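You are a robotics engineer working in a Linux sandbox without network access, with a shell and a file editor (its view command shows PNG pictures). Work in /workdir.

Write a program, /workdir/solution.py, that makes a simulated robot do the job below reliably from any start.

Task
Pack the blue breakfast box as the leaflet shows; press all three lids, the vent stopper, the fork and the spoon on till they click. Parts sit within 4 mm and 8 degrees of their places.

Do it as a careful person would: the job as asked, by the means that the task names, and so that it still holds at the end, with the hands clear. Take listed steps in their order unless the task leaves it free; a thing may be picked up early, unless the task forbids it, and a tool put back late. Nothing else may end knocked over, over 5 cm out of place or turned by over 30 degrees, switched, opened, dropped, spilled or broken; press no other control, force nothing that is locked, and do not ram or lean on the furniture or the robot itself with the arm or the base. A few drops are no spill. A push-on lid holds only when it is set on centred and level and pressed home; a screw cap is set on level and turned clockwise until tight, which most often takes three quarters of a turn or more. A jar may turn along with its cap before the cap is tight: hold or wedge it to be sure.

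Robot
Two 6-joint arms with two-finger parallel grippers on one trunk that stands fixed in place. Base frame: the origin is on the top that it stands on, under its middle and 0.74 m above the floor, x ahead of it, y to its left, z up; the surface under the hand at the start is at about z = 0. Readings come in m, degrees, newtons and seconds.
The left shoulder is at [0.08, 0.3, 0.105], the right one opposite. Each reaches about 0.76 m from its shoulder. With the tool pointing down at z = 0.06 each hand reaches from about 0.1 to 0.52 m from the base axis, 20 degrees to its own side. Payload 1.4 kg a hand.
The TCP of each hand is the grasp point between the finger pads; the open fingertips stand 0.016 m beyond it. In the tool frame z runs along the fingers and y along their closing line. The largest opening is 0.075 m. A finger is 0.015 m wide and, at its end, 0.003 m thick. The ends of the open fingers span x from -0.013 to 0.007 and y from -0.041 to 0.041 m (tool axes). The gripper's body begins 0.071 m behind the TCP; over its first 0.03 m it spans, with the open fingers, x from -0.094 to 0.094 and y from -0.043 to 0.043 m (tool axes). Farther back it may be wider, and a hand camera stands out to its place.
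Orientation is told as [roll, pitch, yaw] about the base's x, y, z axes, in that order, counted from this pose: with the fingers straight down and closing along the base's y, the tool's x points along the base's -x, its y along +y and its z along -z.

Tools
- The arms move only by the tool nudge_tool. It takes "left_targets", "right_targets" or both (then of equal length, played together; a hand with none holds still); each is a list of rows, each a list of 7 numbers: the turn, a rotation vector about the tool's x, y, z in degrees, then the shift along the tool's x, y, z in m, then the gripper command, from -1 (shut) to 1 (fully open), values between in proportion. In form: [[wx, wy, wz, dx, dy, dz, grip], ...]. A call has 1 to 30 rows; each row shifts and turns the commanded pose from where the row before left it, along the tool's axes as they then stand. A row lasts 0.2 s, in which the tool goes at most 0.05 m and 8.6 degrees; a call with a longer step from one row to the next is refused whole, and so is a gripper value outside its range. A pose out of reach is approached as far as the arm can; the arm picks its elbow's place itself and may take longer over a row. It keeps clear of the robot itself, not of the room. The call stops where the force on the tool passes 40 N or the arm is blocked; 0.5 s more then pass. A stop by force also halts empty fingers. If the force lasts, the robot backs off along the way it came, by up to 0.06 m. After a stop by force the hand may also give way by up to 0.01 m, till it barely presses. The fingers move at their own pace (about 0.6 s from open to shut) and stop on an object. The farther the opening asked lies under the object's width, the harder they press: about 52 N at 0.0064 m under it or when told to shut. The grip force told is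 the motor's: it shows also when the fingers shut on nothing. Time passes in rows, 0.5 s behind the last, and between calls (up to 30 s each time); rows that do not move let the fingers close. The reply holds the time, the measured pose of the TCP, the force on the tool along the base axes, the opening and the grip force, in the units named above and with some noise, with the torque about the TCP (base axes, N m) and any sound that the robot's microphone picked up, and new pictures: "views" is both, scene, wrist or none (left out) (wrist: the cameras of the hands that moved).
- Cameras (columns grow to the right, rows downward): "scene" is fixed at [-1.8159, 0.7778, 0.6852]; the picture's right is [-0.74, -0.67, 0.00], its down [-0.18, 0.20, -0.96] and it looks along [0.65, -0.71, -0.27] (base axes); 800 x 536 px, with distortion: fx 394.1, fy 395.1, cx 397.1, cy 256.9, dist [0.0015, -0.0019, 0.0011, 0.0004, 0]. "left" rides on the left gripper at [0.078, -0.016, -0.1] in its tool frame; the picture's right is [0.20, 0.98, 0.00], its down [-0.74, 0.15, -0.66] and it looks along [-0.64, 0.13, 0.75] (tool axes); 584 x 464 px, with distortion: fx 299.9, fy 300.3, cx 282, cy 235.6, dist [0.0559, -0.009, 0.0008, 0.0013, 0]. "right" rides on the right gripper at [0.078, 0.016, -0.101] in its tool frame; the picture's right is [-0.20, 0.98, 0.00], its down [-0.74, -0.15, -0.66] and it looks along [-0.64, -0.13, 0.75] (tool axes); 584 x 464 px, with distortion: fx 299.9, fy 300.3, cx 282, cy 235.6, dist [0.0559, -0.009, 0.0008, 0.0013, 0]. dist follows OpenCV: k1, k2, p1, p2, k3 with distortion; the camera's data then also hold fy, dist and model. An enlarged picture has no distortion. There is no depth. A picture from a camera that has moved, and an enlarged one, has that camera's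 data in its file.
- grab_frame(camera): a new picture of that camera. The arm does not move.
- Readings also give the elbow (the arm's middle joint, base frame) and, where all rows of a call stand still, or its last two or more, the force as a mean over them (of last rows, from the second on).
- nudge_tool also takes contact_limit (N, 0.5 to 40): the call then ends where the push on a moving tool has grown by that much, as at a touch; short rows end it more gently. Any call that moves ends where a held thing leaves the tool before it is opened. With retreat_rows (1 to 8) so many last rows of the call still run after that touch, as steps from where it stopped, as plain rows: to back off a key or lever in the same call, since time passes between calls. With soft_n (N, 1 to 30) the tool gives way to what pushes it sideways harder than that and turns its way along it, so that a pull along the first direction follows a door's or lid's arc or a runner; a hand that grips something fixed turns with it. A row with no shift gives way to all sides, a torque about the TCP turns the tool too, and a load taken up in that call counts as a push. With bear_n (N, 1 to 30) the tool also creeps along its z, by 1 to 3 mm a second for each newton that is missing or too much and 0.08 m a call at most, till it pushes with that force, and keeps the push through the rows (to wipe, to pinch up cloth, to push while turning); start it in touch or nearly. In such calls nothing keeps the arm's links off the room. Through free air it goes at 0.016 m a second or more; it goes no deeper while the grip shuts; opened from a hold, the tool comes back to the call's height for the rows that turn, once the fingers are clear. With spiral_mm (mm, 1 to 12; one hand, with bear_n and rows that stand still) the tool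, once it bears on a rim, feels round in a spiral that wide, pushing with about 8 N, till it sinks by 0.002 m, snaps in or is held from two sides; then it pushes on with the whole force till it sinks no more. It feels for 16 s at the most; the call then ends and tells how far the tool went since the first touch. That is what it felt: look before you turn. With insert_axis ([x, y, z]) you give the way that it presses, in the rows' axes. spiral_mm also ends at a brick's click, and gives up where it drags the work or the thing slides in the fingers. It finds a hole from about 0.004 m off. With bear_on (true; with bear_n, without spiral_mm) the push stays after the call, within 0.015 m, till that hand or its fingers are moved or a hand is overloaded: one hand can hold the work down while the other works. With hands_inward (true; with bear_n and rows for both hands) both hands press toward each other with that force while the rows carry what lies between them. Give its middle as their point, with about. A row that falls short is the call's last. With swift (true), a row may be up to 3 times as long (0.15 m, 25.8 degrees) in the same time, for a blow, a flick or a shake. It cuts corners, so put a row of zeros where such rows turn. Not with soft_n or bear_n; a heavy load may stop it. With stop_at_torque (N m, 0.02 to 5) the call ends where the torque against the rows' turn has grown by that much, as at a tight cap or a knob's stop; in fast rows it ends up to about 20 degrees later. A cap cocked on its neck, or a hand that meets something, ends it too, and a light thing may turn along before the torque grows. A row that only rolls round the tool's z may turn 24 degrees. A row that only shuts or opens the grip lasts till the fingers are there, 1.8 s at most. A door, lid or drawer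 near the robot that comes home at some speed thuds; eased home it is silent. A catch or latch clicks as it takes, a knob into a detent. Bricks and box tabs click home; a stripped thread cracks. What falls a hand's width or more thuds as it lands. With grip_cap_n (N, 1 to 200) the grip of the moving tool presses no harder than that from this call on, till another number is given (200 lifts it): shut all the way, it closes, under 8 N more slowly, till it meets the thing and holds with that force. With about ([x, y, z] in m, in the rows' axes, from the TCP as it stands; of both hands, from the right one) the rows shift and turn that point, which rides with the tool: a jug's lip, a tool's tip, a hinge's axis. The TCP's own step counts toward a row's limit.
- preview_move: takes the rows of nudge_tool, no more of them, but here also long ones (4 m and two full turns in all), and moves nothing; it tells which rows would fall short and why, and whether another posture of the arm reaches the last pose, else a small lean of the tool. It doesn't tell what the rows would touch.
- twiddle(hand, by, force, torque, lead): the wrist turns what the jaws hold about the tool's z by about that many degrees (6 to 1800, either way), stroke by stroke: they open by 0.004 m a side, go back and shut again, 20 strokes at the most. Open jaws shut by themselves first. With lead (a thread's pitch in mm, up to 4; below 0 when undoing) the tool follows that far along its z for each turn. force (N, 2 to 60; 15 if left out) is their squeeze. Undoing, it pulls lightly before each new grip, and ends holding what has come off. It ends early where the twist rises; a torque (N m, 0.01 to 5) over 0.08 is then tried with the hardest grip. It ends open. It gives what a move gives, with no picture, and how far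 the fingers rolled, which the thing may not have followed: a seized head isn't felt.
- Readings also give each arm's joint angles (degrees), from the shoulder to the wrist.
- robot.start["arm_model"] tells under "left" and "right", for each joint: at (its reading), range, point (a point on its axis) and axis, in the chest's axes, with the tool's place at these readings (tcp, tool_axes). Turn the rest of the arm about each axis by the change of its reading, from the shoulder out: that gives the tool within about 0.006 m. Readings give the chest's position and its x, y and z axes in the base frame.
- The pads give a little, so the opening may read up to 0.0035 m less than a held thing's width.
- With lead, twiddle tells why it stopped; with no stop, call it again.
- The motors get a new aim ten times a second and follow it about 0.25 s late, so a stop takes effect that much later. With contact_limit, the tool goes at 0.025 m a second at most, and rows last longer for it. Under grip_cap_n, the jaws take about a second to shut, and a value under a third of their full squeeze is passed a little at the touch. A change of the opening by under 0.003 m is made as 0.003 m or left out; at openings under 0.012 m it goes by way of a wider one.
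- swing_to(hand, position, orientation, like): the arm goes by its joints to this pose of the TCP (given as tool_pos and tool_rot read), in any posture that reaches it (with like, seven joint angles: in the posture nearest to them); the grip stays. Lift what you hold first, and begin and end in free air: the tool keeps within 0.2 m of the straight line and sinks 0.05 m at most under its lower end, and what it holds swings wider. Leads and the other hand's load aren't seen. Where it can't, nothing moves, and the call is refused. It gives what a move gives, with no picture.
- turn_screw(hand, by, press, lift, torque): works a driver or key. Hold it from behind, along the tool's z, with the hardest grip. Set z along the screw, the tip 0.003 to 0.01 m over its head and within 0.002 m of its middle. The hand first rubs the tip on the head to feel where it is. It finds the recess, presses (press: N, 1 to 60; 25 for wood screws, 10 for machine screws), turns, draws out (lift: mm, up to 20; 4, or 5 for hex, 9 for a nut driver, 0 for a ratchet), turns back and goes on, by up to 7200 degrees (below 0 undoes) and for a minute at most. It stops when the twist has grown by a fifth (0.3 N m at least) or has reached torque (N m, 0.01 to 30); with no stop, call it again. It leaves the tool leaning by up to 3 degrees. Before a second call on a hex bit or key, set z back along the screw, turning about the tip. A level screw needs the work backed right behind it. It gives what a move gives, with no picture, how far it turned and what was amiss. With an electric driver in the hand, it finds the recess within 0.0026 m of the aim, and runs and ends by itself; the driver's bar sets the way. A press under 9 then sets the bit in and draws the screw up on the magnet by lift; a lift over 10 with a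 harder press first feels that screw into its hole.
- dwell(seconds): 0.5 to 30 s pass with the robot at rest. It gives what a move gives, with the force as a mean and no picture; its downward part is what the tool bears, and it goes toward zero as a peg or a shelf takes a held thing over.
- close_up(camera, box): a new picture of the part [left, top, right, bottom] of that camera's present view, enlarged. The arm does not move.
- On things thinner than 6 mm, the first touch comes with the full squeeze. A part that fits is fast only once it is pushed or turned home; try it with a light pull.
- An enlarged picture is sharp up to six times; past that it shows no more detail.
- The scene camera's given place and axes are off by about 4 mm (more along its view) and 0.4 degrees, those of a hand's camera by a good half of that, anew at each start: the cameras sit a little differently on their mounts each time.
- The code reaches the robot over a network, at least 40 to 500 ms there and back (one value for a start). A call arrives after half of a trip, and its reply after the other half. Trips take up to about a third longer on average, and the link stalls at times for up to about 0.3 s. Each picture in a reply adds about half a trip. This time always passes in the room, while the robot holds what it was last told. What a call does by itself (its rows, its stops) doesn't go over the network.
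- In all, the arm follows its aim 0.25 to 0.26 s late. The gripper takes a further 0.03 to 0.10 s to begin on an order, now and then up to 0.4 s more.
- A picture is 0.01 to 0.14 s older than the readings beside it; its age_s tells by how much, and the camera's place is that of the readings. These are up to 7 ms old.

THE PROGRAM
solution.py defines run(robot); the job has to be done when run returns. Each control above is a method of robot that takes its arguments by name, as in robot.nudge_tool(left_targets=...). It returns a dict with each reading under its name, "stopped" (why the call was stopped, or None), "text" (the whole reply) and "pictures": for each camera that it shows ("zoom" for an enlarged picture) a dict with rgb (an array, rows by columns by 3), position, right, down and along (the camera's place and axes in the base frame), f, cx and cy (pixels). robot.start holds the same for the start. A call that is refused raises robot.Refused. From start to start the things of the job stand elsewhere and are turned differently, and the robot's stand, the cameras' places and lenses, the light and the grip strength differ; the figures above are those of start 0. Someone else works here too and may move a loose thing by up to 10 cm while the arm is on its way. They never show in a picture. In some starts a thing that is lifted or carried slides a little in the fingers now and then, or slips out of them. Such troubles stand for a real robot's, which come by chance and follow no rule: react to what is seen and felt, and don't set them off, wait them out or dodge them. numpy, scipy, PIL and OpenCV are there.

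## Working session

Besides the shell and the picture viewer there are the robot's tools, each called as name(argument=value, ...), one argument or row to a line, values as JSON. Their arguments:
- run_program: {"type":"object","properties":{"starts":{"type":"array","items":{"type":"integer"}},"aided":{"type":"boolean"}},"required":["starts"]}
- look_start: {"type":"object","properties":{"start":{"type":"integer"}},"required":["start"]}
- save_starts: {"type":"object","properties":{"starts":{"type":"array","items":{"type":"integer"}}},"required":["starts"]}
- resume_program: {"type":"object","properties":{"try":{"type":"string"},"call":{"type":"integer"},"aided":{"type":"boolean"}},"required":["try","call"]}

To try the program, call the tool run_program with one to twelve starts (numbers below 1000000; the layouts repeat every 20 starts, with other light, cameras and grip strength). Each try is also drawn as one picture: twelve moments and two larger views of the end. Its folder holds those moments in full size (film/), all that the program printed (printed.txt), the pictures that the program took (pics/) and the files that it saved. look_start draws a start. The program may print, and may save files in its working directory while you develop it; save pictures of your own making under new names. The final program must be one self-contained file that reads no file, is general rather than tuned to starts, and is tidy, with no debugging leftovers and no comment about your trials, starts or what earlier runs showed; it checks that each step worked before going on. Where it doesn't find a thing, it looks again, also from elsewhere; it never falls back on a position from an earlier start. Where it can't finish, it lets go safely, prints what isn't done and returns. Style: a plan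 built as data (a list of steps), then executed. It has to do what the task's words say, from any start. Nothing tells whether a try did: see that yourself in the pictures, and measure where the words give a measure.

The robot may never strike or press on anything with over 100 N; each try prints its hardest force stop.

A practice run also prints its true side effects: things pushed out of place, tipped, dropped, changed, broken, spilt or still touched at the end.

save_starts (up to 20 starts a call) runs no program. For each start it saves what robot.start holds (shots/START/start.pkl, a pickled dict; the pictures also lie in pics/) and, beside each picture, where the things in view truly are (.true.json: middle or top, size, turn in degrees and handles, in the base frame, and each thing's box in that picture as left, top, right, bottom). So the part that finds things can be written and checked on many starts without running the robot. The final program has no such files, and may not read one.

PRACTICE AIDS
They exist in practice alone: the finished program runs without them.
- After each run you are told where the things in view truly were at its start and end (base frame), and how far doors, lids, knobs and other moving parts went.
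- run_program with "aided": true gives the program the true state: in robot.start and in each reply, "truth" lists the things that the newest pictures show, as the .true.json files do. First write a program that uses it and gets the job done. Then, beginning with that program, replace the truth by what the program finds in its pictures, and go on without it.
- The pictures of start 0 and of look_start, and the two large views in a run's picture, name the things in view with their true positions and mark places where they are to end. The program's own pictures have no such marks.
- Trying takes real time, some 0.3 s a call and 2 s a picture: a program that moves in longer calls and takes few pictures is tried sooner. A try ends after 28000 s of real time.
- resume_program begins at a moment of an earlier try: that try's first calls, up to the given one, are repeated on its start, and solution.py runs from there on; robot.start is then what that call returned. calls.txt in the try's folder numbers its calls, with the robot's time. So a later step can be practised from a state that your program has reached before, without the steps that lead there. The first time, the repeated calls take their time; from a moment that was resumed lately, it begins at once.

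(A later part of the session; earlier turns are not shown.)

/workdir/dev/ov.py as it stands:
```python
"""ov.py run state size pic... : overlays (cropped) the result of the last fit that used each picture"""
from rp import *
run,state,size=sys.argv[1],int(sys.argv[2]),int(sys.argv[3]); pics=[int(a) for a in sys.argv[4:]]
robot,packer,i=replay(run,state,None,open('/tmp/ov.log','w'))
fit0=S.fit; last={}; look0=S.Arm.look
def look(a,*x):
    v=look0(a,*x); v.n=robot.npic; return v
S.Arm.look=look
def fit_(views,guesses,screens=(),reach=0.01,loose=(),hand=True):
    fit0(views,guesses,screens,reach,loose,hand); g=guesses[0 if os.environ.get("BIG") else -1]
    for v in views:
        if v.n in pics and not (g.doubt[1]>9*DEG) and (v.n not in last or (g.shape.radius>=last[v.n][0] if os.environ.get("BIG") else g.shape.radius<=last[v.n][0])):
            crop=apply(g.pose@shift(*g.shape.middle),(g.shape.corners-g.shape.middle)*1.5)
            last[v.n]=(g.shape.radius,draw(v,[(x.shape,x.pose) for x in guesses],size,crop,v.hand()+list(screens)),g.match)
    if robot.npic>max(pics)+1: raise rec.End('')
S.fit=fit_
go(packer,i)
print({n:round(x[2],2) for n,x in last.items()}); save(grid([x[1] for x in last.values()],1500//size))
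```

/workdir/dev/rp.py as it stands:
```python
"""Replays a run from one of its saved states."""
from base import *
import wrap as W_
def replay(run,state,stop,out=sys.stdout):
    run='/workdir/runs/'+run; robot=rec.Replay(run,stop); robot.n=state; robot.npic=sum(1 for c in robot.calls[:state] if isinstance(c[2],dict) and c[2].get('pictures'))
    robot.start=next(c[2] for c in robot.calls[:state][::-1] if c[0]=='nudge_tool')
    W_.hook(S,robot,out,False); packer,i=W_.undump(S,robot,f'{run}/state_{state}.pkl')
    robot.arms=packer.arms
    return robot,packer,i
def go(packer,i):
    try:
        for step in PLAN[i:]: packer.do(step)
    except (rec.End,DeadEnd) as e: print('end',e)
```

```bash
cd /workdir; ls runs/040_start43; cat runs/040_start*/printed.txt; P="setback|orient|found|find|seated|Error|relay|pressed False" W=125 ./nl 040_start46 040_start41 040_start54 040_start55 040_start58 040_start43 | sed -E 's/seated \[[^]]*\]/s/' | awk '/ s est/{printf "%s ", $0 ; c++; if(c%2==0) print ""; next}{if(c%2) print ""; c=0; print}' | sed -E 's/est\([^)]*\) //g'
```

```text
calls.pkl
calls.txt
film
film.png
log.txt
pics
printed.txt
solution.py
source.py
state_123.pkl
state_302.pkl
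state_34.pkl
state_379.pkl
state_418.pkl
state_445.pkl
state_495.pkl
state_497.pkl
state_499.pkl
state_501.pkl
state_538.pkl
state_576.pkl
state_609.pkl
state_65.pkl
state_92.pkl
== 040_start46
#42/19 orient long divider 0.00938 m0.47 s1103
#68/28 s true(21 -0.4 27 0 t0) 
#74/31 orient short divider 0.0106 m0.55 s810
#103/40 s true(57 0 27 0 t0) #133/49 s true(58 -30 22 0 t0) 
#163/58 s true(58 31 22 0 t0) 
#169/61 orient red pot lid 0.00517 m0.98 s643 92.8 m0.22 s561 178 m0.28 s950
#207/70 s true(59 -31 37 0 t0) 
#213/73 orient green pot lid 0.00538 m0.95 s652 83.1 m0.14 s683 179 m0.45 s960
#219/75 setback the green pot lid is not where it was
#219/75 find green pot lid
#223/77 found [295.8 525.7 10 ] 0.00105
#229/80 orient green pot lid 0.00544 m0.92 s668 87 m0.28 s570 179 m0.32 s974
#265/89 s true(57 31 37 0 t0) #293/98 s true(-35 -28 20 1 t0) 
#308/101 s true(-36.5 -27.4 20 -1 t0) 
#308/101 carry second sandwich ('left', 11.5, 'relay', 7, 19)
#319/103 setback the hand is empty
#319/103 find second sandwich
#323/105 found [481.3 560.3 -0 ] 9.93
#330/108 orient second sandwich 9.36 m0.82 s796
#330/108 carry second sandwich ('left', 11.4, 'relay', 10, 16)
#342/110 setback the hand is empty
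#342/110 find second sandwich
#346/112 found [484.2 563.7 0 ] 0.00454
#353/115 orient second sandwich 9.6 m0.81 s803
#353/115 carry second sandwich ('left', 11.3, 'relay', 10, 16)
#397/126 s true(-36.5 27.6 20 0 t0) #399/127 s true(57.5 -31 37 0 t0) 
#401/128 s true(57.5 30 37 0 t0) #403/129 s true(-36.5 -26.4 20 -1 t0) 
#403/129 carry box lid ('left', 7.4, 'relay', 30, 30)
#459/144 orient stopper 0.000153 m0.97 s282 90 m0.52 s280 180 m0.70 s371
#492/153 s true(74 -0.3 63 0 t0) #525/162 s true(-0.8 -44 68 -1 t0) 
#558/171 s true(-0.2 43 68 0 t0) 
== 040_start41
#63/25 s true(22.2 -0.3 27 0 t0) #90/34 s true(57.6 -1 27 0 t0) 
#121/43 s true(59.3 -32 22 0 t0) 
#127/46 orient green pot 0.000454 m0.14 s936 90 m0.84 s843 157 m0.28 s864
#127/46 carry green pot ('right', 12.3, 'relay', 47, 45)
#153/51 orient green pot 0.00265 m0.75 s953 90 m0.32 s695 180 m0.72 s920
#180/60 s true(57.7 30.3 22 0 t0) #216/69 s true(59.3 -32 37 0 t0) 
#249/78 s true(57.6 31.3 37 0 t0) 
#261/80 setback the arm fell short
#279/87 s true(-35.9 -27.6 20 0 t0) #308/96 s true(-38.5 26.5 20 0 t0) 
#310/97 s true(59.3 -32 37 0 t0) #312/98 s true(57.6 31.3 37 0 t0) 
#314/99 s true(-35.8 -28.6 20 0 t0) 
#358/112 orient stopper 0.00183 m0.96 s285 90 m0.50 s308 180 m0.68 s381
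#391/121 s true(73.4 1 63 0 t0) #423/130 s true(0.2 -42.3 68 0 t0) 
#456/139 s true(-0.2 42.3 68 0 t0) 
== 040_start54
#65/25 s true(21.8 -1.1 27 0 t0) #93/34 s true(56.5 -0.3 27 1 t0) 
#123/43 s true(57 -28.9 22 0 t0) #152/52 s true(57.3 31.7 22 0 t0) 
#195/61 s true(57.4 -29.7 37 0 t0) #227/70 s true(57.9 30.7 37 0 t0) 
#227/70 carry first sandwich ('left', 5.7, 'relay', 28, 30)
#273/81 s true(-36.6 -25.2 20 0 t0) #302/90 s true(-38.6 27.6 20 0 t0) 
#305/91 s true(57.4 -29.7 37 0 t0) #307/92 s true(57.7 31.7 37 0 t0) 
#309/93 s true(-37.5 -25.4 20 0 t0) 
#309/93 carry box lid ('right', 15.2, 'relay', 50, 50)
#374/108 orient stopper 0.000485 m0.99 s285 90 m0.47 s327 180 m0.67 s370
#408/117 s true(73.5 0.3 63 0 t0) #443/126 s true(-0.1 -43 68 0 t0) 
#477/135 s true(-0.9 42.7 68 0 t0) 
== 040_start55
#63/25 s true(22.2 0.1 27 0 t0) #90/34 s true(57.6 0 27 0 t0) 
#118/43 s true(57.9 -31.2 22 0 t0) #146/52 s true(58.3 30.4 22 0 t0) 
#149/52 carry red pot lid ('left', 7.6, 'relay', 7, 30)
#197/63 s true(58.1 -32.2 37 0 t0) #231/72 s true(57.3 30.3 37 0 t0) 
#258/81 s true(-35.6 -27.2 20 -1 t0) #286/90 s true(-38.1 27 20 1 t0) 
#288/91 s true(58.2 -33.2 37 0 t0) #290/92 s true(56.5 29.1 37 0 t0) 
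#292/93 s true(-35.6 -27.2 20 -1 t0) 
#337/106 orient stopper 23.6 m0.55 s307 90 m0.89 s367 168 m0.42 s382
#337/106 carry stopper ('left', 12.4, 'relay', 0, 0)
#359/111 orient stopper 0.000939 m0.48 s276 90 m0.92 s302 180 m0.44 s372
#359/111 carry stopper ('left', 10.3, 'relay', 40, 50)
#369/113 setback the fingers did not get round the stopper
#369/113 carry stopper ('left', 12.7, 'relay', 3, 0)
#390/118 orient stopper 0.000653 m0.45 s278 90 m0.93 s300 180 m0.45 s381
#390/118 carry stopper ('right', 10.4, 'relay', 50, 40)
#415/123 orient stopper 0.00069 m0.98 s283 78.7 m0.52 s301 180 m0.71 s382
#449/132 s true(74.8 -0.6 63 0 t0) #481/141 s true(0 -43.4 68 0 t0) 
#516/150 s true(-1 43.3 68 0 t0) 
== 040_start58
#62/25 s true(21.9 -0.1 27 0 t0) #92/34 s true(57.3 -0.8 27 -1 t0) 
#124/43 s true(57.8 -29 22 0 t0) #155/52 s true(56.8 29.7 22 0 t0) 
#187/61 s true(57.4 -28.1 37 0 t0) #203/64 s true(58.2 -29.9 37 0 t0) 
#203/64 carry green pot lid ('left', 3.6, 'relay', 0, 0)
#253/75 s true(56.4 30.6 37 0 t0) #283/84 s true(-34.3 -26.2 20 0 t0) 
#299/87 s true(-37.9 -25.6 20 0 t0) #328/96 s true(-37.3 27.2 20 0 t0) 
#344/99 s true(-40.9 25.6 20 0 t0) #358/102 s true(-40 26 20 0 t0) 
#360/103 s true(57.8 -29 37 0 t0) #362/104 s true(56 31.5 37 0 t0) 
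#364/105 s true(-38.8 -26 20 0 t0) 
#404/118 orient stopper 15.6 m0.52 s304 90 m0.90 s298 180 m0.39 s381
#405/118 carry stopper ('right', 12.4, 'relay', 0, 0)
#425/123 orient stopper 0.000917 m0.53 s278 90 m0.91 s298 180 m0.43 s371
#425/123 carry stopper ('right', 10, 'relay', 40, 50)
#433/125 setback the fingers did not get round the stopper
#433/125 carry stopper ('right', 11.3, 'relay', 48, 45)
#456/130 orient stopper 0.00135 m0.98 s280 90 m0.51 s306 180 m0.74 s368
#488/139 s true(73.9 1.2 63 0 t0) #524/148 s true(0.3 -42.5 68 0 t0) 
#555/157 s true(-0.7 43.5 68 1 t0) 
== 040_start43
#65/25 s true(21.8 0.4 27 0 t0) #92/34 s true(57.6 -0.2 27 0 t0) 
#123/43 s true(57.4 -30.5 22 0 t0) 
#129/46 orient green pot 0.00294 m0.15 s940 90 m0.82 s796 180 m0.18 s871
#129/46 carry green pot ('left', 12.3, 'relay', 0, 0)
#150/51 orient green pot 18.9 m0.20 s947 90 m0.89 s903 160 m0.28 s934
#152/51 carry green pot ('right', 10.7, 'relay', 45, 45)
#166/53 setback the hand is empty
#166/53 find green pot
#170/55 found [372.5 -493.1 -0 ] 0.000599
#176/58 orient green pot 0.00375 m0.33 s931 90 m0.25 s866 180 m0.71 s846
#176/58 carry green pot ('right', 21.2, 'relay', 45, 45)
#184/60 setback the fingers did not get round the green pot
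#184/60 carry green pot ('right', 20.8, 'relay', 45, 40)
#206/65 orient green pot 0.00276 m0.14 s940 90 m0.75 s842 159 m0.21 s922
#206/65 carry green pot ('right', 12.2, 'relay', 0, 0)
#218/67 setback the hand is empty
#218/67 find green pot
#222/69 found [510.8 -438.4 -1.3] 15.6
#228/72 orient green pot 0.00213 m0.16 s937 90 m0.79 s824 180 m0.19 s848
#228/72 carry green pot ('right', 12.2, 'relay', 0, 0)
#250/77 orient green pot 30.9 m0.25 s951 90 m0.88 s881 161 m0.20 s812
#250/77 carry green pot ('right', 10.7, 'relay', 45, 45)
#272/82 orient green pot 0.00239 m0.88 s948 90 m0.32 s763 180 m0.77 s912
#302/91 s true(57.7 30.2 22 0 t0) 
#303/91 carry red pot lid ('right', 4.6, 'relay', 10, 20)
#365/108 s true(58.2 -26.1 37 0 t0) #379/111 s true(58.8 -28 37 0 t0) 
#418/120 s true(57.1 32.1 37 0 t0) #445/129 s true(-37.7 -27.2 20 0 t0) 
#458/131 setback the hand is empty
#458/131 find second sandwich
#462/133 found [366.8 176 18.1] 0.00251
#468/136 orient second sandwich 0.00179 m0.97 s803
#495/145 s true(-38.6 26.9 20 0 t0) #497/146 s true(59.1 -29 37 0 t0) 
#499/147 s true(58.4 31.4 37 0 t0) #501/148 s true(-36.7 -26.9 20 0 t0) 
#544/161 orient stopper 0.00127 m0.84 s279 90 m0.45 s281 180 m0.60 s378
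#576/170 s true(74.3 -0.3 63 0 t0) #609/179 s true(-0.4 -43 68 -1 t0) 
#644/188 s true(0.4 43 68 0 t0) 
```

```bash
cd /workdir; ./lg 040_start58 262 366 150 | grep -v "^ \.[0-9]* r" | grep -E "^#|l n1 |cont" | grep -v "watcher\|sight box"
```

```text
 .262 l n1 grip=2 [467.9 378.3 46.5] F [-1 -1 -1] w40.6 g2 
#268/79 held first sandwich [0 0 0.3 -1 0 1.2] m0.85 s342
#268/79 slid? [0 0 0.3 -1 0 1.2] m0.85 s342
#268/79 at est(-40.4 -25 85.9 -0.1) true(-40.1 -25.5 86 0 t1)
 .269 l n3 cont=15 [328.7 -18.3 98.7] F [2 -3 1] w40.5 g1 
 .270 l n9 cont=15 [326 -19.8 54.9] F [0 0 0] w40.5 g1 
#272/81 held first sandwich [0 -0.5 0 -0.3 0 -0.2] m1.00 s186
#272/81 at est(-39 -27.6 30.8 0.3) true(-38 -27.8 31 0 t0)
 .273 l n1 cont=15 [324.7 -22.1 50.2] F [-0 -1 -0] w40.5 g2 
 .274 l n1 cont=15 [325.6 -22.1 48.1] F [-2 2 -1] w40.5 g1 
 .275 l n1 cont=15 [325.7 -21.7 44.1] F [1 -1 0] w40.5 g1 
#277/83 held first sandwich [0 0 0 0 0.1 0] m1.00 s158
#277/83 at est(-36.5 -27.5 20 0) true(-34.8 -27.5 20 0 t0)
#277/83 down 1.19 -0.534 -0.536
 .278 l n1 [326.3 -22.3 43.8] F [0 0 0] w46.3 g0 
#283/84 sight first sandwich [-0.1 -0.1 -0.5 0.6 -2.4 0.5] m1.00 s267
#283/84 seated [0.2 -0.1 -0.5 3 1 0.5] est(-34.5 -26 21 -0.5) true(-34.3 -26.2 20 0 t0)
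#283/84 carry first sandwich ('right', 3.4, '', 0, 0)
#291/86 down 0.0324 [0.2 -0.2 0 0.7 0.7 0]
#299/87 sight first sandwich [0.1 0 -0.7 1.4 -0.7 0.8] m1.00 s267
#299/87 seated [0 -0.1 -0.7 0.6 -1.7 0.8] est(-38.1 -25.3 21.3 -0.7) true(-37.9 -25.6 20 0 t0)
#299/87 STEP second sandwich
#299/87 carry second sandwich ('left', 4.7, '', 20, 20)
#302/88 sight second sandwich [0 0 0 1 -0.2 0.6] m0.95 s198
#304/89 sight second sandwich [0 0 -0.1 -0.2 0 0.1] m0.90 s241
 .305 l n2 cont=15 [417.9 217.9 59.4] F [-1 1 -0] w54 g0 
 .306 l n3 cont=15 [419.2 218.2 47 ] F [0 0 1] w54 g0 
#306/89 down -0.282 [-0.1 0 0.1 -0.7 -0.3 0.5]
 .307 l n1 grip=2 [419.6 218.3 46.9] F [1 -1 -0] w41 g2 
 .308 l n1 grip=2 [419.6 218.3 46.9] F [0 -0 1] w37.2 g3 
#314/91 held second sandwich [0 -1 0.5 -0.3 0 1.2] m0.86 s315
#314/91 at est(-40.1 29.3 86.1 -0.3) true(-40.3 29.1 87 0 t0)
 .315 l n3 cont=15 [374 -41.3 98 ] F [6 -4 1] w37.2 g4 
 .316 l n9 cont=15 [373.5 -40.9 55.4] F [2 -2 -0] w37.2 g4 
#318/93 held second sandwich [0 0.5 0 -0.1 0 -0.4] m1.00 s177
#318/93 at est(-38 25.5 31.1 0.1) true(-37.8 25.9 31 1 t1)
 .319 l n1 cont=15 [374.6 -41.2 51.5] F [-0 -1 1] w37.2 g4 
 .320 l n1 cont=15 [374.6 -42.3 47.4] F [4 -4 0] w37.2 g4 
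 .321 l n1 cont=15 [374.9 -41.8 45.8] F [0 -0 0] w37.2 g3 
#323/95 held second sandwich [0 0.2 0 -0.1 0 -0.2] m1.00 s148
#323/95 at est(-36.7 26.7 21.7 0) true(-36 26.7 21 0 t0)
#323/95 down 0.966 1.2 1.21
 .324 l n1 [374.8 -42 46 ] F [0 -1 1] w46.3 g0 
#328/96 sight second sandwich [0 0 0.2 -1.7 -3.5 -0.2] m0.80 s270
#328/96 seated [0 0 0.2 4.6 -0.3 -0.2] est(-32.9 26.7 20.3 0.2) true(-37.3 27.2 20 0 t0)
#328/96 carry second sandwich ('right', 4, '', 10, 10)
#336/98 down 0.737 [0.2 0 0.3 0.6 -0.6 -0.9]
#344/99 sight second sandwich [-0.1 -0.2 0.1 0.4 3.1 0.7] m1.00 s279
#344/99 seated [-0.2 0 0.1 2.5 0.9 0.7] est(-40 26.1 21.2 0.2) true(-40.9 25.6 20 0 t0)
#344/99 carry second sandwich ('right', 4, '', 10, 10)
#350/101 down 0.913 [-0.1 0 -0.1 -0.9 0.3 -0.8]
#358/102 sight second sandwich [-0.1 -0.2 0.2 0.2 0.4 0.8] m0.99 s279
#358/102 seated [-0.2 0 0.2 1.1 1.1 0.8] est(-38.6 25.8 21.3 0.3) true(-40 26 20 0 t0)
#358/102 STEP red pot lid
#360/103 sight red pot lid [0 0 0 0.3 -0.1 1.5] m1.00 s301
#360/103 seated [0 0 0 -1.7 -0.2 1.5] est(58.2 -28.8 38.6 0) true(57.8 -29 37 0 t0)
#360/103 STEP green pot lid
#362/104 sight green pot lid [0 0 0.1 0.1 -0.4 1.6] m1.00 s301
#362/104 seated [0 0 0.1 0.5 0.9 1.6] est(57.1 31 38.7 0) true(56 31.5 37 0 t0)
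#362/104 STEP first sandwich
#364/105 sight first sandwich [0 0 -0.7 0 0 0.7] m1.00 s267
#364/105 seated [0 0 -0.7 0.7 -1.7 0.7] est(-38.2 -25.3 21.2 -0.8) true(-38.8 -26 20 0 t0)
#364/105 STEP box lid
#364/105 carry box lid ('right', 1.3, '', 10, 10)
```

```bash
cd /workdir; ./lg 040_start46 308 345 170 | grep -v "sight box"; ./lg 040_start43 445 460 170;
```

```text
#308/101 sight first sandwich [0 0 -0.7 1.4 -0.7 0.3] m1.00 s270
#308/101 seated [0 0 -0.7 -1.3 -0.7 0.3] est(-36.2 -26.3 20.8 -0.8) true(-36.5 -27.4 20 -1 t0)
#308/101 STEP second sandwich
#308/101 carry second sandwich ('left', 11.5, 'relay', 7, 19)
 .309 l n15 [456.3 547.7 97.8] F [-5 -5 -2] w75.2 g0 
#310/102 sight second sandwich [-0.2 -2.2 -0.5 5.9 -4.6 -2.5] m0.69 s282
 .311 l n4 [464.3 550.3 72.6] F [3 2 0] w63.2 g0 
#312/103 sight second sandwich [0 0.6 0.2 -0.8 1.4 -1.8] m0.73 s281
 .313 l n2 cont=15 [464.5 548.5 65.8] F [-1 1 2] w63.2 g0 
 .314 l n6 cont=15 [464.6 549.8 34 ] F [-2 -2 -1] w63.2 g0 
#314/103 down -2.24 [-0.1 0 -0.1 0.1 -0.6 2.4]
 .315 l n1 grip=2 [465.1 550.4 33.3] F [0 -1 -0] w44 g4 
 .316 l n1 grip=2 [465.1 550.5 33.3] F [-0 -0 -0] w43.6 g2 
 .319 l n4 [463.5 548.5 117.5] F [-4 -2 -2] w0 g14 
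#319/103 setback the hand is empty
#319/103 find second sandwich
 .320 l n7 [376.4 597.8 193.5] F [2 4 2] w74.8 g0 
 .322 l n8 [430.6 518.3 195.6] F [-6 -4 -4] w74.8 g0 
#323/105 search second sandwich [481.3 560.3 -0 ] 9.93 m0.90 s568
#323/105 found [481.3 560.3 -0 ] 9.93
 .324 l n10 [428.9 545.6 118 ] F [2 3 2] w74.8 g0 
 .326 l n21 [439.3 590.7 124.9] F [-5 -5 -2] w74.8 g0 
 .329 l n37 [430.7 476.5 143.5] F [4 1 1] w74.8 g0 
#330/108 orient second sandwich 9.36 m0.82 s796
#330/108 carry second sandwich ('left', 11.4, 'relay', 10, 16)
 .332 l n37 [462.8 555.4 95.4] F [-1 -1 1] w74.8 g0 
#333/109 sight second sandwich [0.7 0.6 0.2 -1.9 1.1 -0.7] m0.79 s278
 .334 l n4 [462.8 555.2 67.6] F [5 2 2] w61.6 g0 
#335/110 sight second sandwich [-0.7 -0.1 -0.2 0.8 -1 -0.3] m0.77 s276
 .336 l n2 cont=15 [464.9 554.8 62.6] F [-1 -1 1] w61.6 g0 
 .337 l n6 cont=15 [464.6 554.8 33.9] F [1 0 1] w61.6 g0 
#337/110 down -0.528 [-0.2 0.2 0.3 -0.6 -0.2 0.4]
 .338 l n1 grip=2 [464.8 555.1 33.9] F [-2 -0 -1] w42.8 g4 
 .339 l n1 grip=2 [464.8 555.1 33.6] F [-0 -0 1] w42.8 g3 
 .342 l n3 [462.3 554.3 104.9] F [-7 -3 -3] w0 g28 
#342/110 setback the hand is empty
#342/110 find second sandwich
 .343 l n6 [441.8 527.5 195.5] F [6 2 2] w75.2 g0 
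 .345 l n4 [434.7 451.3 242.1] F [-6 2 -4] w75.2 g0 
#445/129 sight box [0 -0.2 0.1 2.7 2.7 0.4] m1.00 s545
#445/129 sight first sandwich [0 0 0 -0.5 -1.2 0.3] m1.00 s268
#445/129 seated [0 0 0 0 0.6 0.3] est(-37.5 -26.4 20.8 0) true(-37.7 -27.2 20 0 t0)
#445/129 STEP second sandwich
#445/129 carry second sandwich ('left', 2.3, '', 0, 0)
 .447 l n18 [383.2 296.3 110.5] F [-4 -0 -1] w74.9 g0 
#448/130 sight second sandwich [0 0 -0.3 -0.1 -2 0.5] m0.96 s264
 .449 l n6 [382.1 291.3 70.3] F [-0 -0 0] w54.1 g0 
#450/131 sight second sandwich [0 0 -0.2 0.2 -0.7 0.1] m0.90 s261
 .451 l n2 cont=15 [382.4 291.4 62.1] F [3 0 1] w56.9 g0 
 .452 l n3 cont=15 [382.6 292.1 48.8] F [1 -1 2] w54.1 g0 
#452/131 down -0.554 [-0.1 0.1 -0.1 -0.2 0.3 0.6]
 .453 l n1 grip=2 [382.5 292.1 49 ] F [0 -1 -0] w42.4 g2 
 .454 l n1 grip=2 [382.5 292.2 49 ] F [1 -0 0] w42.4 g2 
 .455 l n6 [382.6 291.7 107.9] F [0 0 -2] w42.4 g2 
 .458 l n3 [362.5 170 156 ] F [-4 1 -2] w0 g44 
#458/131 setback the hand is empty
#458/131 find second sandwich
 .459 l n6 [301 183.5 176.6] F [3 -2 2] w74.9 g0 
```

```bash
cd /workdir; ./py ov.py 040_start58 299 700 96 99; grep -n "second sandwich" /tmp/ov.log | cut -c1-150 | tail
```

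```text
end 
{96: np.float64(0.8), 99: np.float64(1.0)}
2:#299/87 carry second sandwich ('left', 4.7, '', 20, 20)
5:#302/88 sight second sandwich [0.0 -0.0 -0.0 1.0 -0.2 0.6] m0.95 s198
7:#304/89 sight second sandwich [0.0 0.0 -0.1 -0.2 0.0 0.1] m0.90 s241
18:#314/91 held second sandwich [-0.0 -1.1 0.4 -0.3 -0.0 1.2] m0.85 s315
25:#318/93 held second sandwich [0.0 0.5 0.0 -0.1 -0.0 -0.4] m1.00 s176
33:#323/95 held second sandwich [0.0 0.2 -0.0 -0.1 -0.0 -0.2] m1.00 s148
42:#328/96 sight second sandwich [0.0 -0.0 0.2 -1.7 -3.5 -0.2] m0.80 s270
44:#328/96 carry second sandwich ('right', 4.0, '', 10, 10)
61:#344/99 sight second sandwich [-0.1 -0.2 0.1 0.4 3.2 0.7] m1.00 s279
63:#344/99 carry second sandwich ('right', 4.0, '', 10, 10)
```

View /workdir/v/a.png

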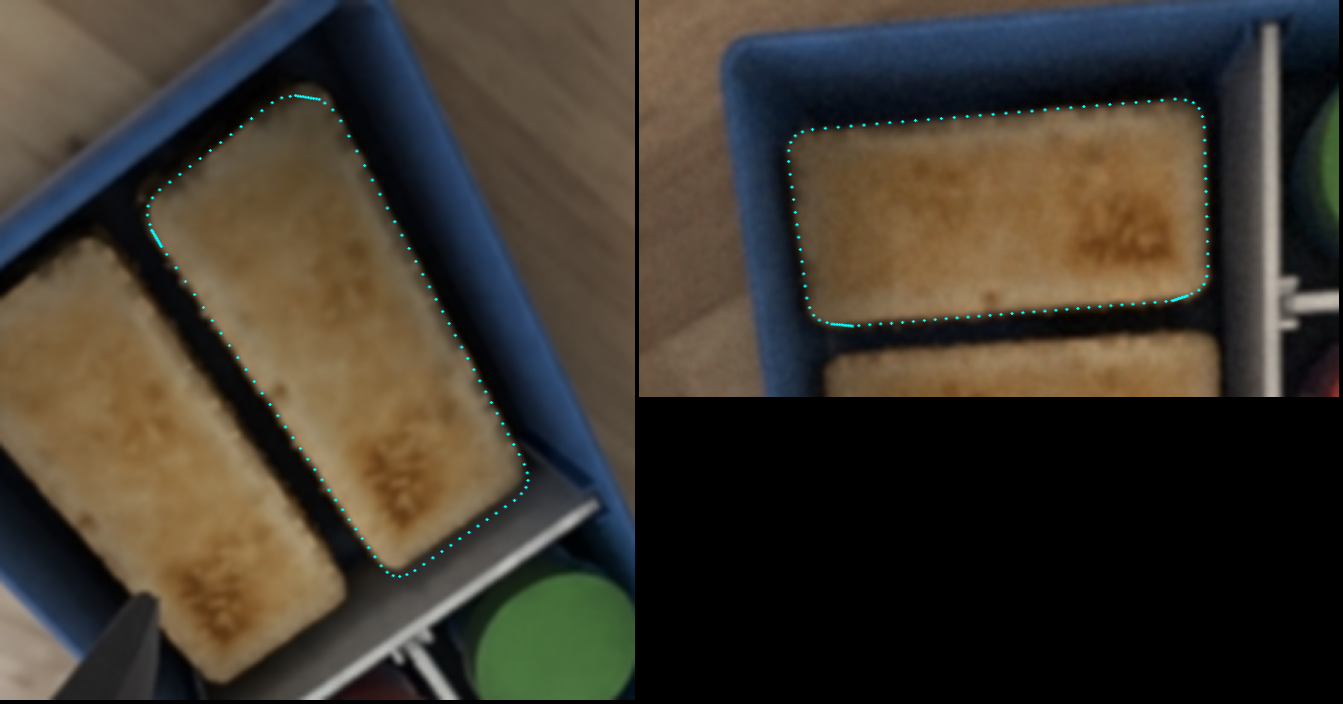

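```bash
cd /workdir; for f in runs/0{1,2,4}*/log.txt; do awk -v f=$(basename $(dirname $f)) '/STEP/{s=$3" "$4" "$5} /hand is empty/{print f, $1, s, "|", prev} /^   \./{prev=substr($0,1,100)}' $f; done; echo; for f in runs/0{1,2,4}*/log.txt; do grep -H "slid?" $f | awk -F'[][]' '{split($2,a," "); if (a[2]*a[2]>25 || a[4]*a[4]+a[6]*a[6]>12) print}' | cut -c6-100; done | grep -v "^028" | head -40
```

```text
014_start8 #229/72 first sandwich  |    .228 l n6  [484.5 195.1 113.5] F [-3.  1. -2.] w38.0 g3  
014_start8 #251/78 first sandwich  |    .250 r n1  [280.3 -28.8 125. ] F [-4. -4. -6.] w38.0 g5  
018_start13 #101/36 red pot  |    .100 l n6  [232.6 508.6 111.3] F [-1. -1. -3.] w40.3 g7  
018_start6 #225/72 first sandwich  |    .224 l n1 grip=6 [465.8 549.5  42.7] F [-1.  0. -0.] w37.6 g1 row 1 (left hand): the held thing l
018_start9 #234/67 green pot lid |    .233 l n30  [177.9 -14.   72.5] F [-2.  5. -2.] w47.1 g50  
019_start6 #9/2 first sandwich  |    .8 l n1 grip=3.5 [465.  548.9  41.4] F [-0.  0. -0.] w39.9 g3  
019_start6 #50/14 first sandwich  |    .49 l n1 grip=3.5 [475.4 562.2  39.6] F [-3. -2. -0.] w39.9 g3  
020_start14 #319/92 second sandwich  |    .318 l n1 grip=3.5 [375.5 440.3  47.4] F [-0.  0.  0.] w37.4 g4  
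028_start34 #320/91 second sandwich  |    .319 l n1 cont=15 [280.2  46.   48.4] F [1. 0. 0.] w39.5 g2  
040_start43 #166/53 green pot  |    .166 r n6  [ 283.6 -423.6  220.2] F [-2.  2. -1.] w0.0 g0  
040_start43 #218/67 green pot  |    .218 r n3  [ 481.  -439.1  125.4] F [-8.  2. -3.] w0.0 g14  
040_start43 #458/131 second sandwich  |    .458 l n3  [362.5 170.  156. ] F [-4.  1. -2.] w0.0 g44  
040_start46 #319/103 second sandwich  |    .319 l n4  [463.5 548.5 117.5] F [-4. -2. -2.] w0.0 g14  
040_start46 #342/110 second sandwich  |    .342 l n3  [462.3 554.3 104.9] F [-7. -3. -3.] w0.0 g28  

012_start8/log.txt:#128/43 slid? [0.0 -8.8 0.0 -3.2 -0.1 8.2] m0.69 s46
013_start8/log.txt:#243/83 slid? [-0.8 -17.4 0.1 3.2 -0.0 0.2] m0.91 s272
014_start8/log.txt:#317/103 slid? [1.0 -14.3 -0.0 9.9 -2.5 6.2] m0.48 s298
015_start0/log.txt:#61/18 slid? [-0.1 16.3 -0.0 -2.9 0.0 -1.0] m0.92 s70
016_start2/log.txt:#248/78 slid? [-0.4 -3.0 1.6 -0.5 -0.6 8.1] m0.45 s335
018_start10/log.txt:#261/82 slid? [-0.4 -8.2 0.1 3.7 1.4 7.5] m0.50 s319
018_start12/log.txt:#276/89 slid? [-0.6 -10.9 0.0 2.7 1.7 7.4] m0.57 s330
018_start7/log.txt:#231/74 slid? [-0.1 -5.6 1.2 3.0 0.1 5.8] m0.44 s326
020_start14/log.txt:#338/98 slid? [-0.3 -12.1 0.1 5.1 1.4 12.6] m0.54 s342
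020_start17/log.txt:#396/114 slid? [0.1 -6.0 0.0 -1.3 -0.1 3.2] m0.77 s86
020_start17/log.txt:#400/116 slid? [-0.1 3.7 -0.0 1.3 0.3 -3.4] m0.71 s64
020_start18/log.txt:#380/113 slid? [0.1 -7.7 0.0 1.9 -0.1 -3.2] m0.58 s103
020_start18/log.txt:#878/235 slid? [-0.0 -8.1 0.0 2.4 0.2 -1.3] m0.63 s108
020_start9/log.txt:#48/20 slid? [0.3 5.5 0.2 0.2 0.1 2.9] m0.79 s501
025_start18/log.txt:#47/14 slid? [0.1 11.7 -0.0 -5.6 -0.3 5.6] m0.88 s54
025_start18/log.txt:#67/18 slid? [-0.0 -9.4 -0.0 5.7 -0.0 -4.4] m0.96 s122
040_start43/log.txt:#346/103 slid? [-0.2 -11.1 -0.0 2.4 0.1 0.7] m0.79 s292
040_start46/log.txt:#55/23 slid? [0.2 0.2 0.2 0.2 0.3 14.7] m0.95 s468
040_start46/log.txt:#88/35 slid? [0.1 0.7 0.4 -1.5 0.1 4.8] m0.90 s277
040_start54/log.txt:#287/85 slid? [0.6 -4.1 -0.1 3.2 -1.4 1.8] m0.52 s339
```

```bash
cd /workdir; ./lg 040_start46 0 104 150 | grep -E "divider|^ \.(4[3-9]|5[0-9]|7[5-9]|8[0-9]) l|down"; ./lg 040_start43 152 167 170; ./lg 040_start43 206 219 170
```

```text
#34/16 search long divider [372.1 373.6 18.2] 0.00486 m0.39 s686
#34/16 search short divider [226.6 385.5 10.1] 0.00119 m0.38 s503
#34/16 STEP long divider
#42/19 orient long divider 0.00938 m0.47 s1103
#42/19 carry long divider ('left', 1, '', 0, 0)
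 .43 l n13 [378.2 376.9 131 ] F [-5 -1 -3] w75.2 g0 
#44/20 sight long divider [0 0 0 -0.7 0.8 0] m0.85 s262
 .45 l n5 [374.5 375.6 93.7] F [4 0 0] w15.6 g0 
#46/21 sight long divider [0 0 0 -0.3 -0.4 0] m0.77 s291
 .47 l n2 cont=15 [376.2 375.9 89.2] F [-0 -1 1] w15.6 g0 
 .48 l n4 cont=15 [377.5 376.7 69.7] F [-1 -1 1] w15.6 g0 
#48/21 down 0.262 [0.1 -0.2 -0.2 -1.3 0.3 -0.3]
 .49 l n1 grip=200 [377.1 376.5 69.2] F [-0 1 1] w1.6 g51 
 .50 l n1 grip=200 [377.1 376.5 69.2] F [0 0 1] w1.6 g51 
 .51 l n6 [376.3 376.1 127.8] F [-0 0 -1] w1.6 g51 
 .52 l n16 [310.8 184.7 118.9] F [-4 2 -1] w1.6 g51 
#55/23 held long divider [-0.1 1.9 -0.2 -0.8 -1.2 -0.8] m0.44 s495
 .56 l n1 cont=15 [310.8 188.2 121.8] F [2 -2 1] w1.6 g51 
#58/25 held long divider [0.2 0.1 0 -0.2 0 -0.5] m0.83 s550
 .59 l n1 cont=15 [309.7 189.5 120.5] F [3 -1 1] w1.6 g51 
#63/27 held long divider [0 0 0 0 0 0] m0.66 s358
#63/27 down 1.02 1.79 1.88
#68/28 sight long divider [0 0 0 0 -0.1 0] m0.99 s104
#68/28 STEP short divider
#74/31 orient short divider 0.0106 m0.55 s810
#74/31 carry short divider ('left', 0.8, '', 0, 0)
 .75 l n13 [210.2 376.5 120.5] F [-0 -0 0] w75.2 g0 
#76/32 sight short divider [-0.1 0 -0.1 -1.5 -0.7 -0.1] m0.96 s223
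 .77 l n5 [210.1 375.5 86.9] F [0 -1 1] w16 g0 
#78/33 sight short divider [-0.1 0 0.1 -0.2 0.2 -0.2] m0.90 s246
 .79 l n2 cont=15 [208.7 374.1 77.8] F [-1 0 2] w16 g0 
 .80 l n4 cont=15 [208.8 376.5 59.9] F [2 0 1] w16 g0 
#80/33 down -0.242 [-0.2 0.1 0 0.2 0.7 0.2]
 .81 l n1 grip=200 [208.4 376.4 59.8] F [-0 -1 1] w2 g52 
 .82 l n1 grip=200 [208.4 376.4 59.8] F [-1 -1 0] w2 g51 
 .83 l n6 [206.3 375.8 118.9] F [-0 -2 -2] w2 g51 
 .84 l n24 [287.6 155.1 115.6] F [-1 1 -1] w2 g51 
#88/35 held short divider [0 -0.3 -0.1 0.4 -0.2 0.2] m0.80 s227
 .89 l n2 cont=15 [289.8 157.3 107.5] F [3 -4 2] w2 g51 
#92/37 held short divider [-0.1 -0.4 0 0.1 0 -0.1] m0.83 s272
#97/39 held short divider [0 0 0 0 0 0] m0.85 s37
#97/39 down 0.444 0.0617 0.0579
#103/40 sight short divider [0 0 -0.1 0.6 0 0] m1.00 s60
#152/51 allows right [187.9 72 29.7] None
#152/51 carry green pot ('right', 10.7, 'relay', 45, 45)
 .154 r n46 [179.2 76.7 92.7] F [-0 -0 2] w74.9 g0 
#155/52 sight green pot [0.3 -0.3 0.4 1.5 2.2 0.2] m0.91 s157
 .156 r n3 [179.5 80.5 75.4] F [0 -0 0] w54.1 g0 
#157/53 sight green pot [0.3 0.3 0.4 -1.3 0.9 -0.2] m0.86 s153
 .158 r n2 cont=15 [178.9 80.2 69.3] F [-0 0 2] w54.1 g0 
 .159 r n6 cont=15 [177.9 81 41.4] F [0 -0 3] w54.1 g0 
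#159/53 down -0.156 [-0.1 0.1 0 0.2 0 0]
 .160 r n1 grip=10 [177.8 81 41.2] F [-0 -2 -1] w40.3 g7 
 .161 r n1 grip=10 [177.8 81.1 41.2] F [-1 -2 -1] w40.3 g7 
 .162 r n6 [179.5 79 98.6] F [1 3 -1] w40.3 g7 
 .166 r n6 [283.6 -423.6 220.2] F [-2 2 -1] w0 g0 
#166/53 setback the hand is empty
#166/53 find green pot
 .167 r n7 [196.4 -389.7 218.5] F [1 0 2] w74.4 g0 
#206/65 orient green pot 0.00276 m0.14 s940 90 m0.75 s842 159 m0.21 s922
#206/65 carry green pot ('right', 12.2, 'relay', 0, 0)
 .208 r n41 [480.7 -440.7 97.5] F [-4 0 -2] w74.9 g0 
#209/66 sight green pot [0.3 0.4 0.3 0.6 1.3 -0.5] m0.99 s160
 .210 r n4 [481.1 -439.1 71.9] F [-2 1 1] w56.9 g0 
#211/67 sight green pot [-0.4 0.8 -0.1 0.3 0.9 -0.3] m0.95 s188
 .212 r n2 cont=15 [480.8 -439.3 66.5] F [1 -1 1] w54.1 g0 
 .213 r n7 cont=15 [481.7 -440.1 35.4] F [0 -0 2] w54.1 g0 
#213/67 down -0.417 [0.2 0.1 -0.1 1.1 -0.4 0.4]
 .214 r n1 grip=10 [481.9 -440 35 ] F [1 0 -0] w40.3 g8 
 .215 r n1 grip=10 [481.9 -440 35 ] F [0 0 0] w40.3 g8 
 .218 r n3 [481 -439.1 125.4] F [-8 2 -3] w0 g14 
#218/67 setback the hand is empty
#218/67 find green pot
 .219 r n9 [434.9 -375.8 167.8] F [-3 -0 -1] w74.9 g0 
```

```bash
cd /workdir; ./lg 040_start41 249 266 260 | grep -v "sight"; ./lg 040_start55 359 370 200;  ./lg 040_start58 425 434 200; ./lg 040_start43 176 185 200; ./lg 040_start41 127 150 120 | grep "^ \."
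```

```text
#249/78 seated [0 0 0 0.3 0.5 1.2] est(57.5 30.8 38.3 0) true(57.6 31.3 37 0 t0)
#249/78 STEP first sandwich
#249/78 carry first sandwich ('left', 6.8, '', 7, 13)
 .250 l n14 [525.8 323.8 97.1] F [-9 -1 -3] w75 g0 
 .252 l n4 [508.5 321 69.9] F [4 1 1] w59 g0 
 .254 l n1 cont=15 [520.6 323 65.9] F [5 -0 1] w59 g0 
 .255 l n5 cont=15 [519.1 323.2 41.9] F [6 1 -0] w59 g0 
#255/80 down -0.929 [-0.2 -0.1 0 0 0.7 1]
 .256 l n1 grip=2 [519.6 323.3 42.1] F [-3 -1 -1] w39.9 g3 
 .257 l n1 grip=2 [519.7 323.3 41.8] F [-2 -1 -0] w39.8 g3 
 .258 l n6 [529.7 324.8 101.7] F [-10 -0 -4] w39.8 g3 
 .261 l n79 [391.1 163 204.1] F [-3 0 -2] w39.8 g3 {'left hand out of reach, approached as far as the arm can': 'row 8 (row 8: joint 4 at its end (1 is at the shoulder); short by 0.012 m and 1 degrees)'}
#261/80 setback the arm fell short
#261/80 carry first sandwich ('left', 0.9, '', 17, 13)
 .262 l n9 [300.5 47.6 108.8] F [-4 3 -1] w39.8 g3 
 .263 r n15 [340.7 -159 186.4] F [2 -0 2] w74.5 g0 
#265/82 watcher box [-0.4 0.2 0.1 -0.8 -4.4 -0.3] m0.98 s260
#265/82 held first sandwich [0.1 0.8 -0.2 -0.6 0.2 0.3] m0.75 s331
#265/82 slid? [0.1 0.8 -0.2 -0.6 0.2 0.3] m0.75 s331
#265/82 at est(-40 -29 87.5 0.4) true(-39.9 -28.1 87 0 t2)
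 .266 l n3 cont=15 [302.8 43.4 96.7] F [0 0 0] w39.8 g4 
#359/111 orient stopper 0.000939 m0.48 s276 90 m0.92 s302 180 m0.44 s372
#359/111 carry stopper ('left', 10.3, 'relay', 40, 50)
 .361 l n33 [366.2 300.3 86.9] F [5 2 -1] w75 g0 
#362/112 sight stopper [-2.3 0.2 0.3 -0.3 0.1 0] m1.00 s93
 .363 l n5 [367.6 301.5 49.8] F [0 -0 2] w20.5 g0 
#364/113 sight stopper [-1.1 0.1 -0.2 0.4 -0.6 0] m0.98 s69
 .365 l n2 cont=15 [366.4 302.2 41.7] F [0 -0 1] w20.5 g0 
 .366 l n3 cont=15 [366.9 300.9 35.1] F [-2 -1 0] w20.5 g0 row 3 (left hand): changed by as much as was asked; the commanded pose 
 .367 l n2 [366.6 301.2 33.2] F [5 3 10] w20.2 g0 
 .368 l n2 [366.9 300.9 34.1] F [3 4 2] w20.5 g0 
#368/113 down 6.86 [0.3 0.1 0.2 5 0.2 -4.7]
 .369 l n6 [366.9 299.5 90.4] F [1 0 -2] w20.5 g0 
#369/113 setback the fingers did not get round the stopper
#369/113 carry stopper ('left', 12.7, 'relay', 3, 0)
 .370 l n27 [367.6 289.1 93.8] F [5 1 1] w75 g0 
#425/123 orient stopper 0.000917 m0.53 s278 90 m0.91 s298 180 m0.43 s371
#425/123 carry stopper ('right', 10, 'relay', 40, 50)
 .426 r n17 [385 -259 86.7] F [-3 1 -0] w74.8 g0 
#427/124 sight stopper [1.7 0.2 0 -1.1 -1.4 0] m0.99 s93
 .428 r n5 [382.3 -261.3 49.8] F [0 1 1] w21.1 g0 
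#429/125 sight stopper [0.9 0.1 -0.2 0.1 0.1 -0.1] m0.91 s71
 .430 r n2 cont=15 [382.1 -262.6 41.9] F [-1 1 1] w21.1 g0 
 .431 r n4 cont=15 [383.1 -260.7 30.9] F [-1 0 11] w21.1 g0 
 .432 r n2 [383.5 -260.3 32 ] F [0 -0 4] w21.1 g0 
#432/125 down 5.67 [-0.6 0.8 0.3 4.7 0.8 -3.4]
 .433 r n6 [384.6 -259.8 89.6] F [-0 -0 -2] w21.1 g0 
#433/125 setback the fingers did not get round the stopper
#433/125 carry stopper ('right', 11.3, 'relay', 48, 45)
#176/58 orient green pot 0.00375 m0.33 s931 90 m0.25 s866 180 m0.71 s846
#176/58 carry green pot ('right', 21.2, 'relay', 45, 45)
 .177 r n14 [358.8 -496.8 89.9] F [0 -0 1] w74.4 g0 
#178/59 sight green pot [1.4 -2.2 0.1 -0.1 0.5 -0.2] m0.97 s138
 .179 r n5 [356 -496 52.3] F [-1 4 1] w52.5 g0 
#180/60 sight green pot [3.8 1 0 -0.7 -0.2 -0.5] m1.00 s136
 .181 r n2 cont=15 [356.6 -496.7 44.5] F [-0 2 1] w52.5 g0 
 .182 r n4 cont=15 [357.6 -496.7 36.1] F [-2 -1 12] w52.3 g0 
 .183 r n2 [357.8 -496.7 38.7] F [-2 2 5] w52.5 g0 
#183/60 down 11.1 [-0.7 2.3 -0.5 9.5 0.8 -6.1]
 .184 r n5 [358.8 -495.3 95 ] F [-0 -0 -2] w52.5 g0 
#184/60 setback the fingers did not get round the green pot
#184/60 carry green pot ('right', 20.8, 'relay', 45, 40)
 .185 r n26 [369.9 -486.2 80.5] F [-4 -0 -1] w74.9 g0 
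 .129 l n22 [169.8 530.7 218 ] F [1 3 2] w75 g0 
 .131 r n32 [231.6 139 102.7] F [0 -1 1] w75 g0 
 .133 r n3 [231.1 148.5 84.4] F [-0 0 3] w45 g0 
 .135 r n2 cont=15 [229.7 145.5 77 ] F [-0 -2 2] w45 g0 
 .136 r n6 cont=15 [229.8 148.7 50.7] F [-1 -2 2] w45 g0 
 .137 r n1 grip=10 [229.5 148.9 49.9] F [1 3 -0] w40.1 g9 
 .138 r n1 grip=10 [229.5 148.9 49.9] F [0 2 0] w40.1 g8 
 .139 r n6 [230.8 147.3 106.7] F [-0 -2 -3] w40.1 g9 
 .143 r n91 [455.9 -520.7 88 ] F [-1 1 1] w40.1 g9 
 .144 r n8 cont=15 [455.2 -524.7 48.3] F [0 0 1] w40.1 g9 
 .145 r n2 cont=15 [454.2 -523.7 42.9] F [-1 -1 3] w40.1 g9 
 .146 r n1 [454.4 -523.5 43 ] F [2 -2 2] w54.1 g0 
 .147 r n5 [455 -522.4 100.7] F [0 0 -2] w54.1 g0 
 .148 r n7 [374.3 -517.3 115.6] F [2 -2 1] w75 g0 
 .150 r n16 [491.6 -489.4 120.7] F [-8 2 -4] w75 g0 
```

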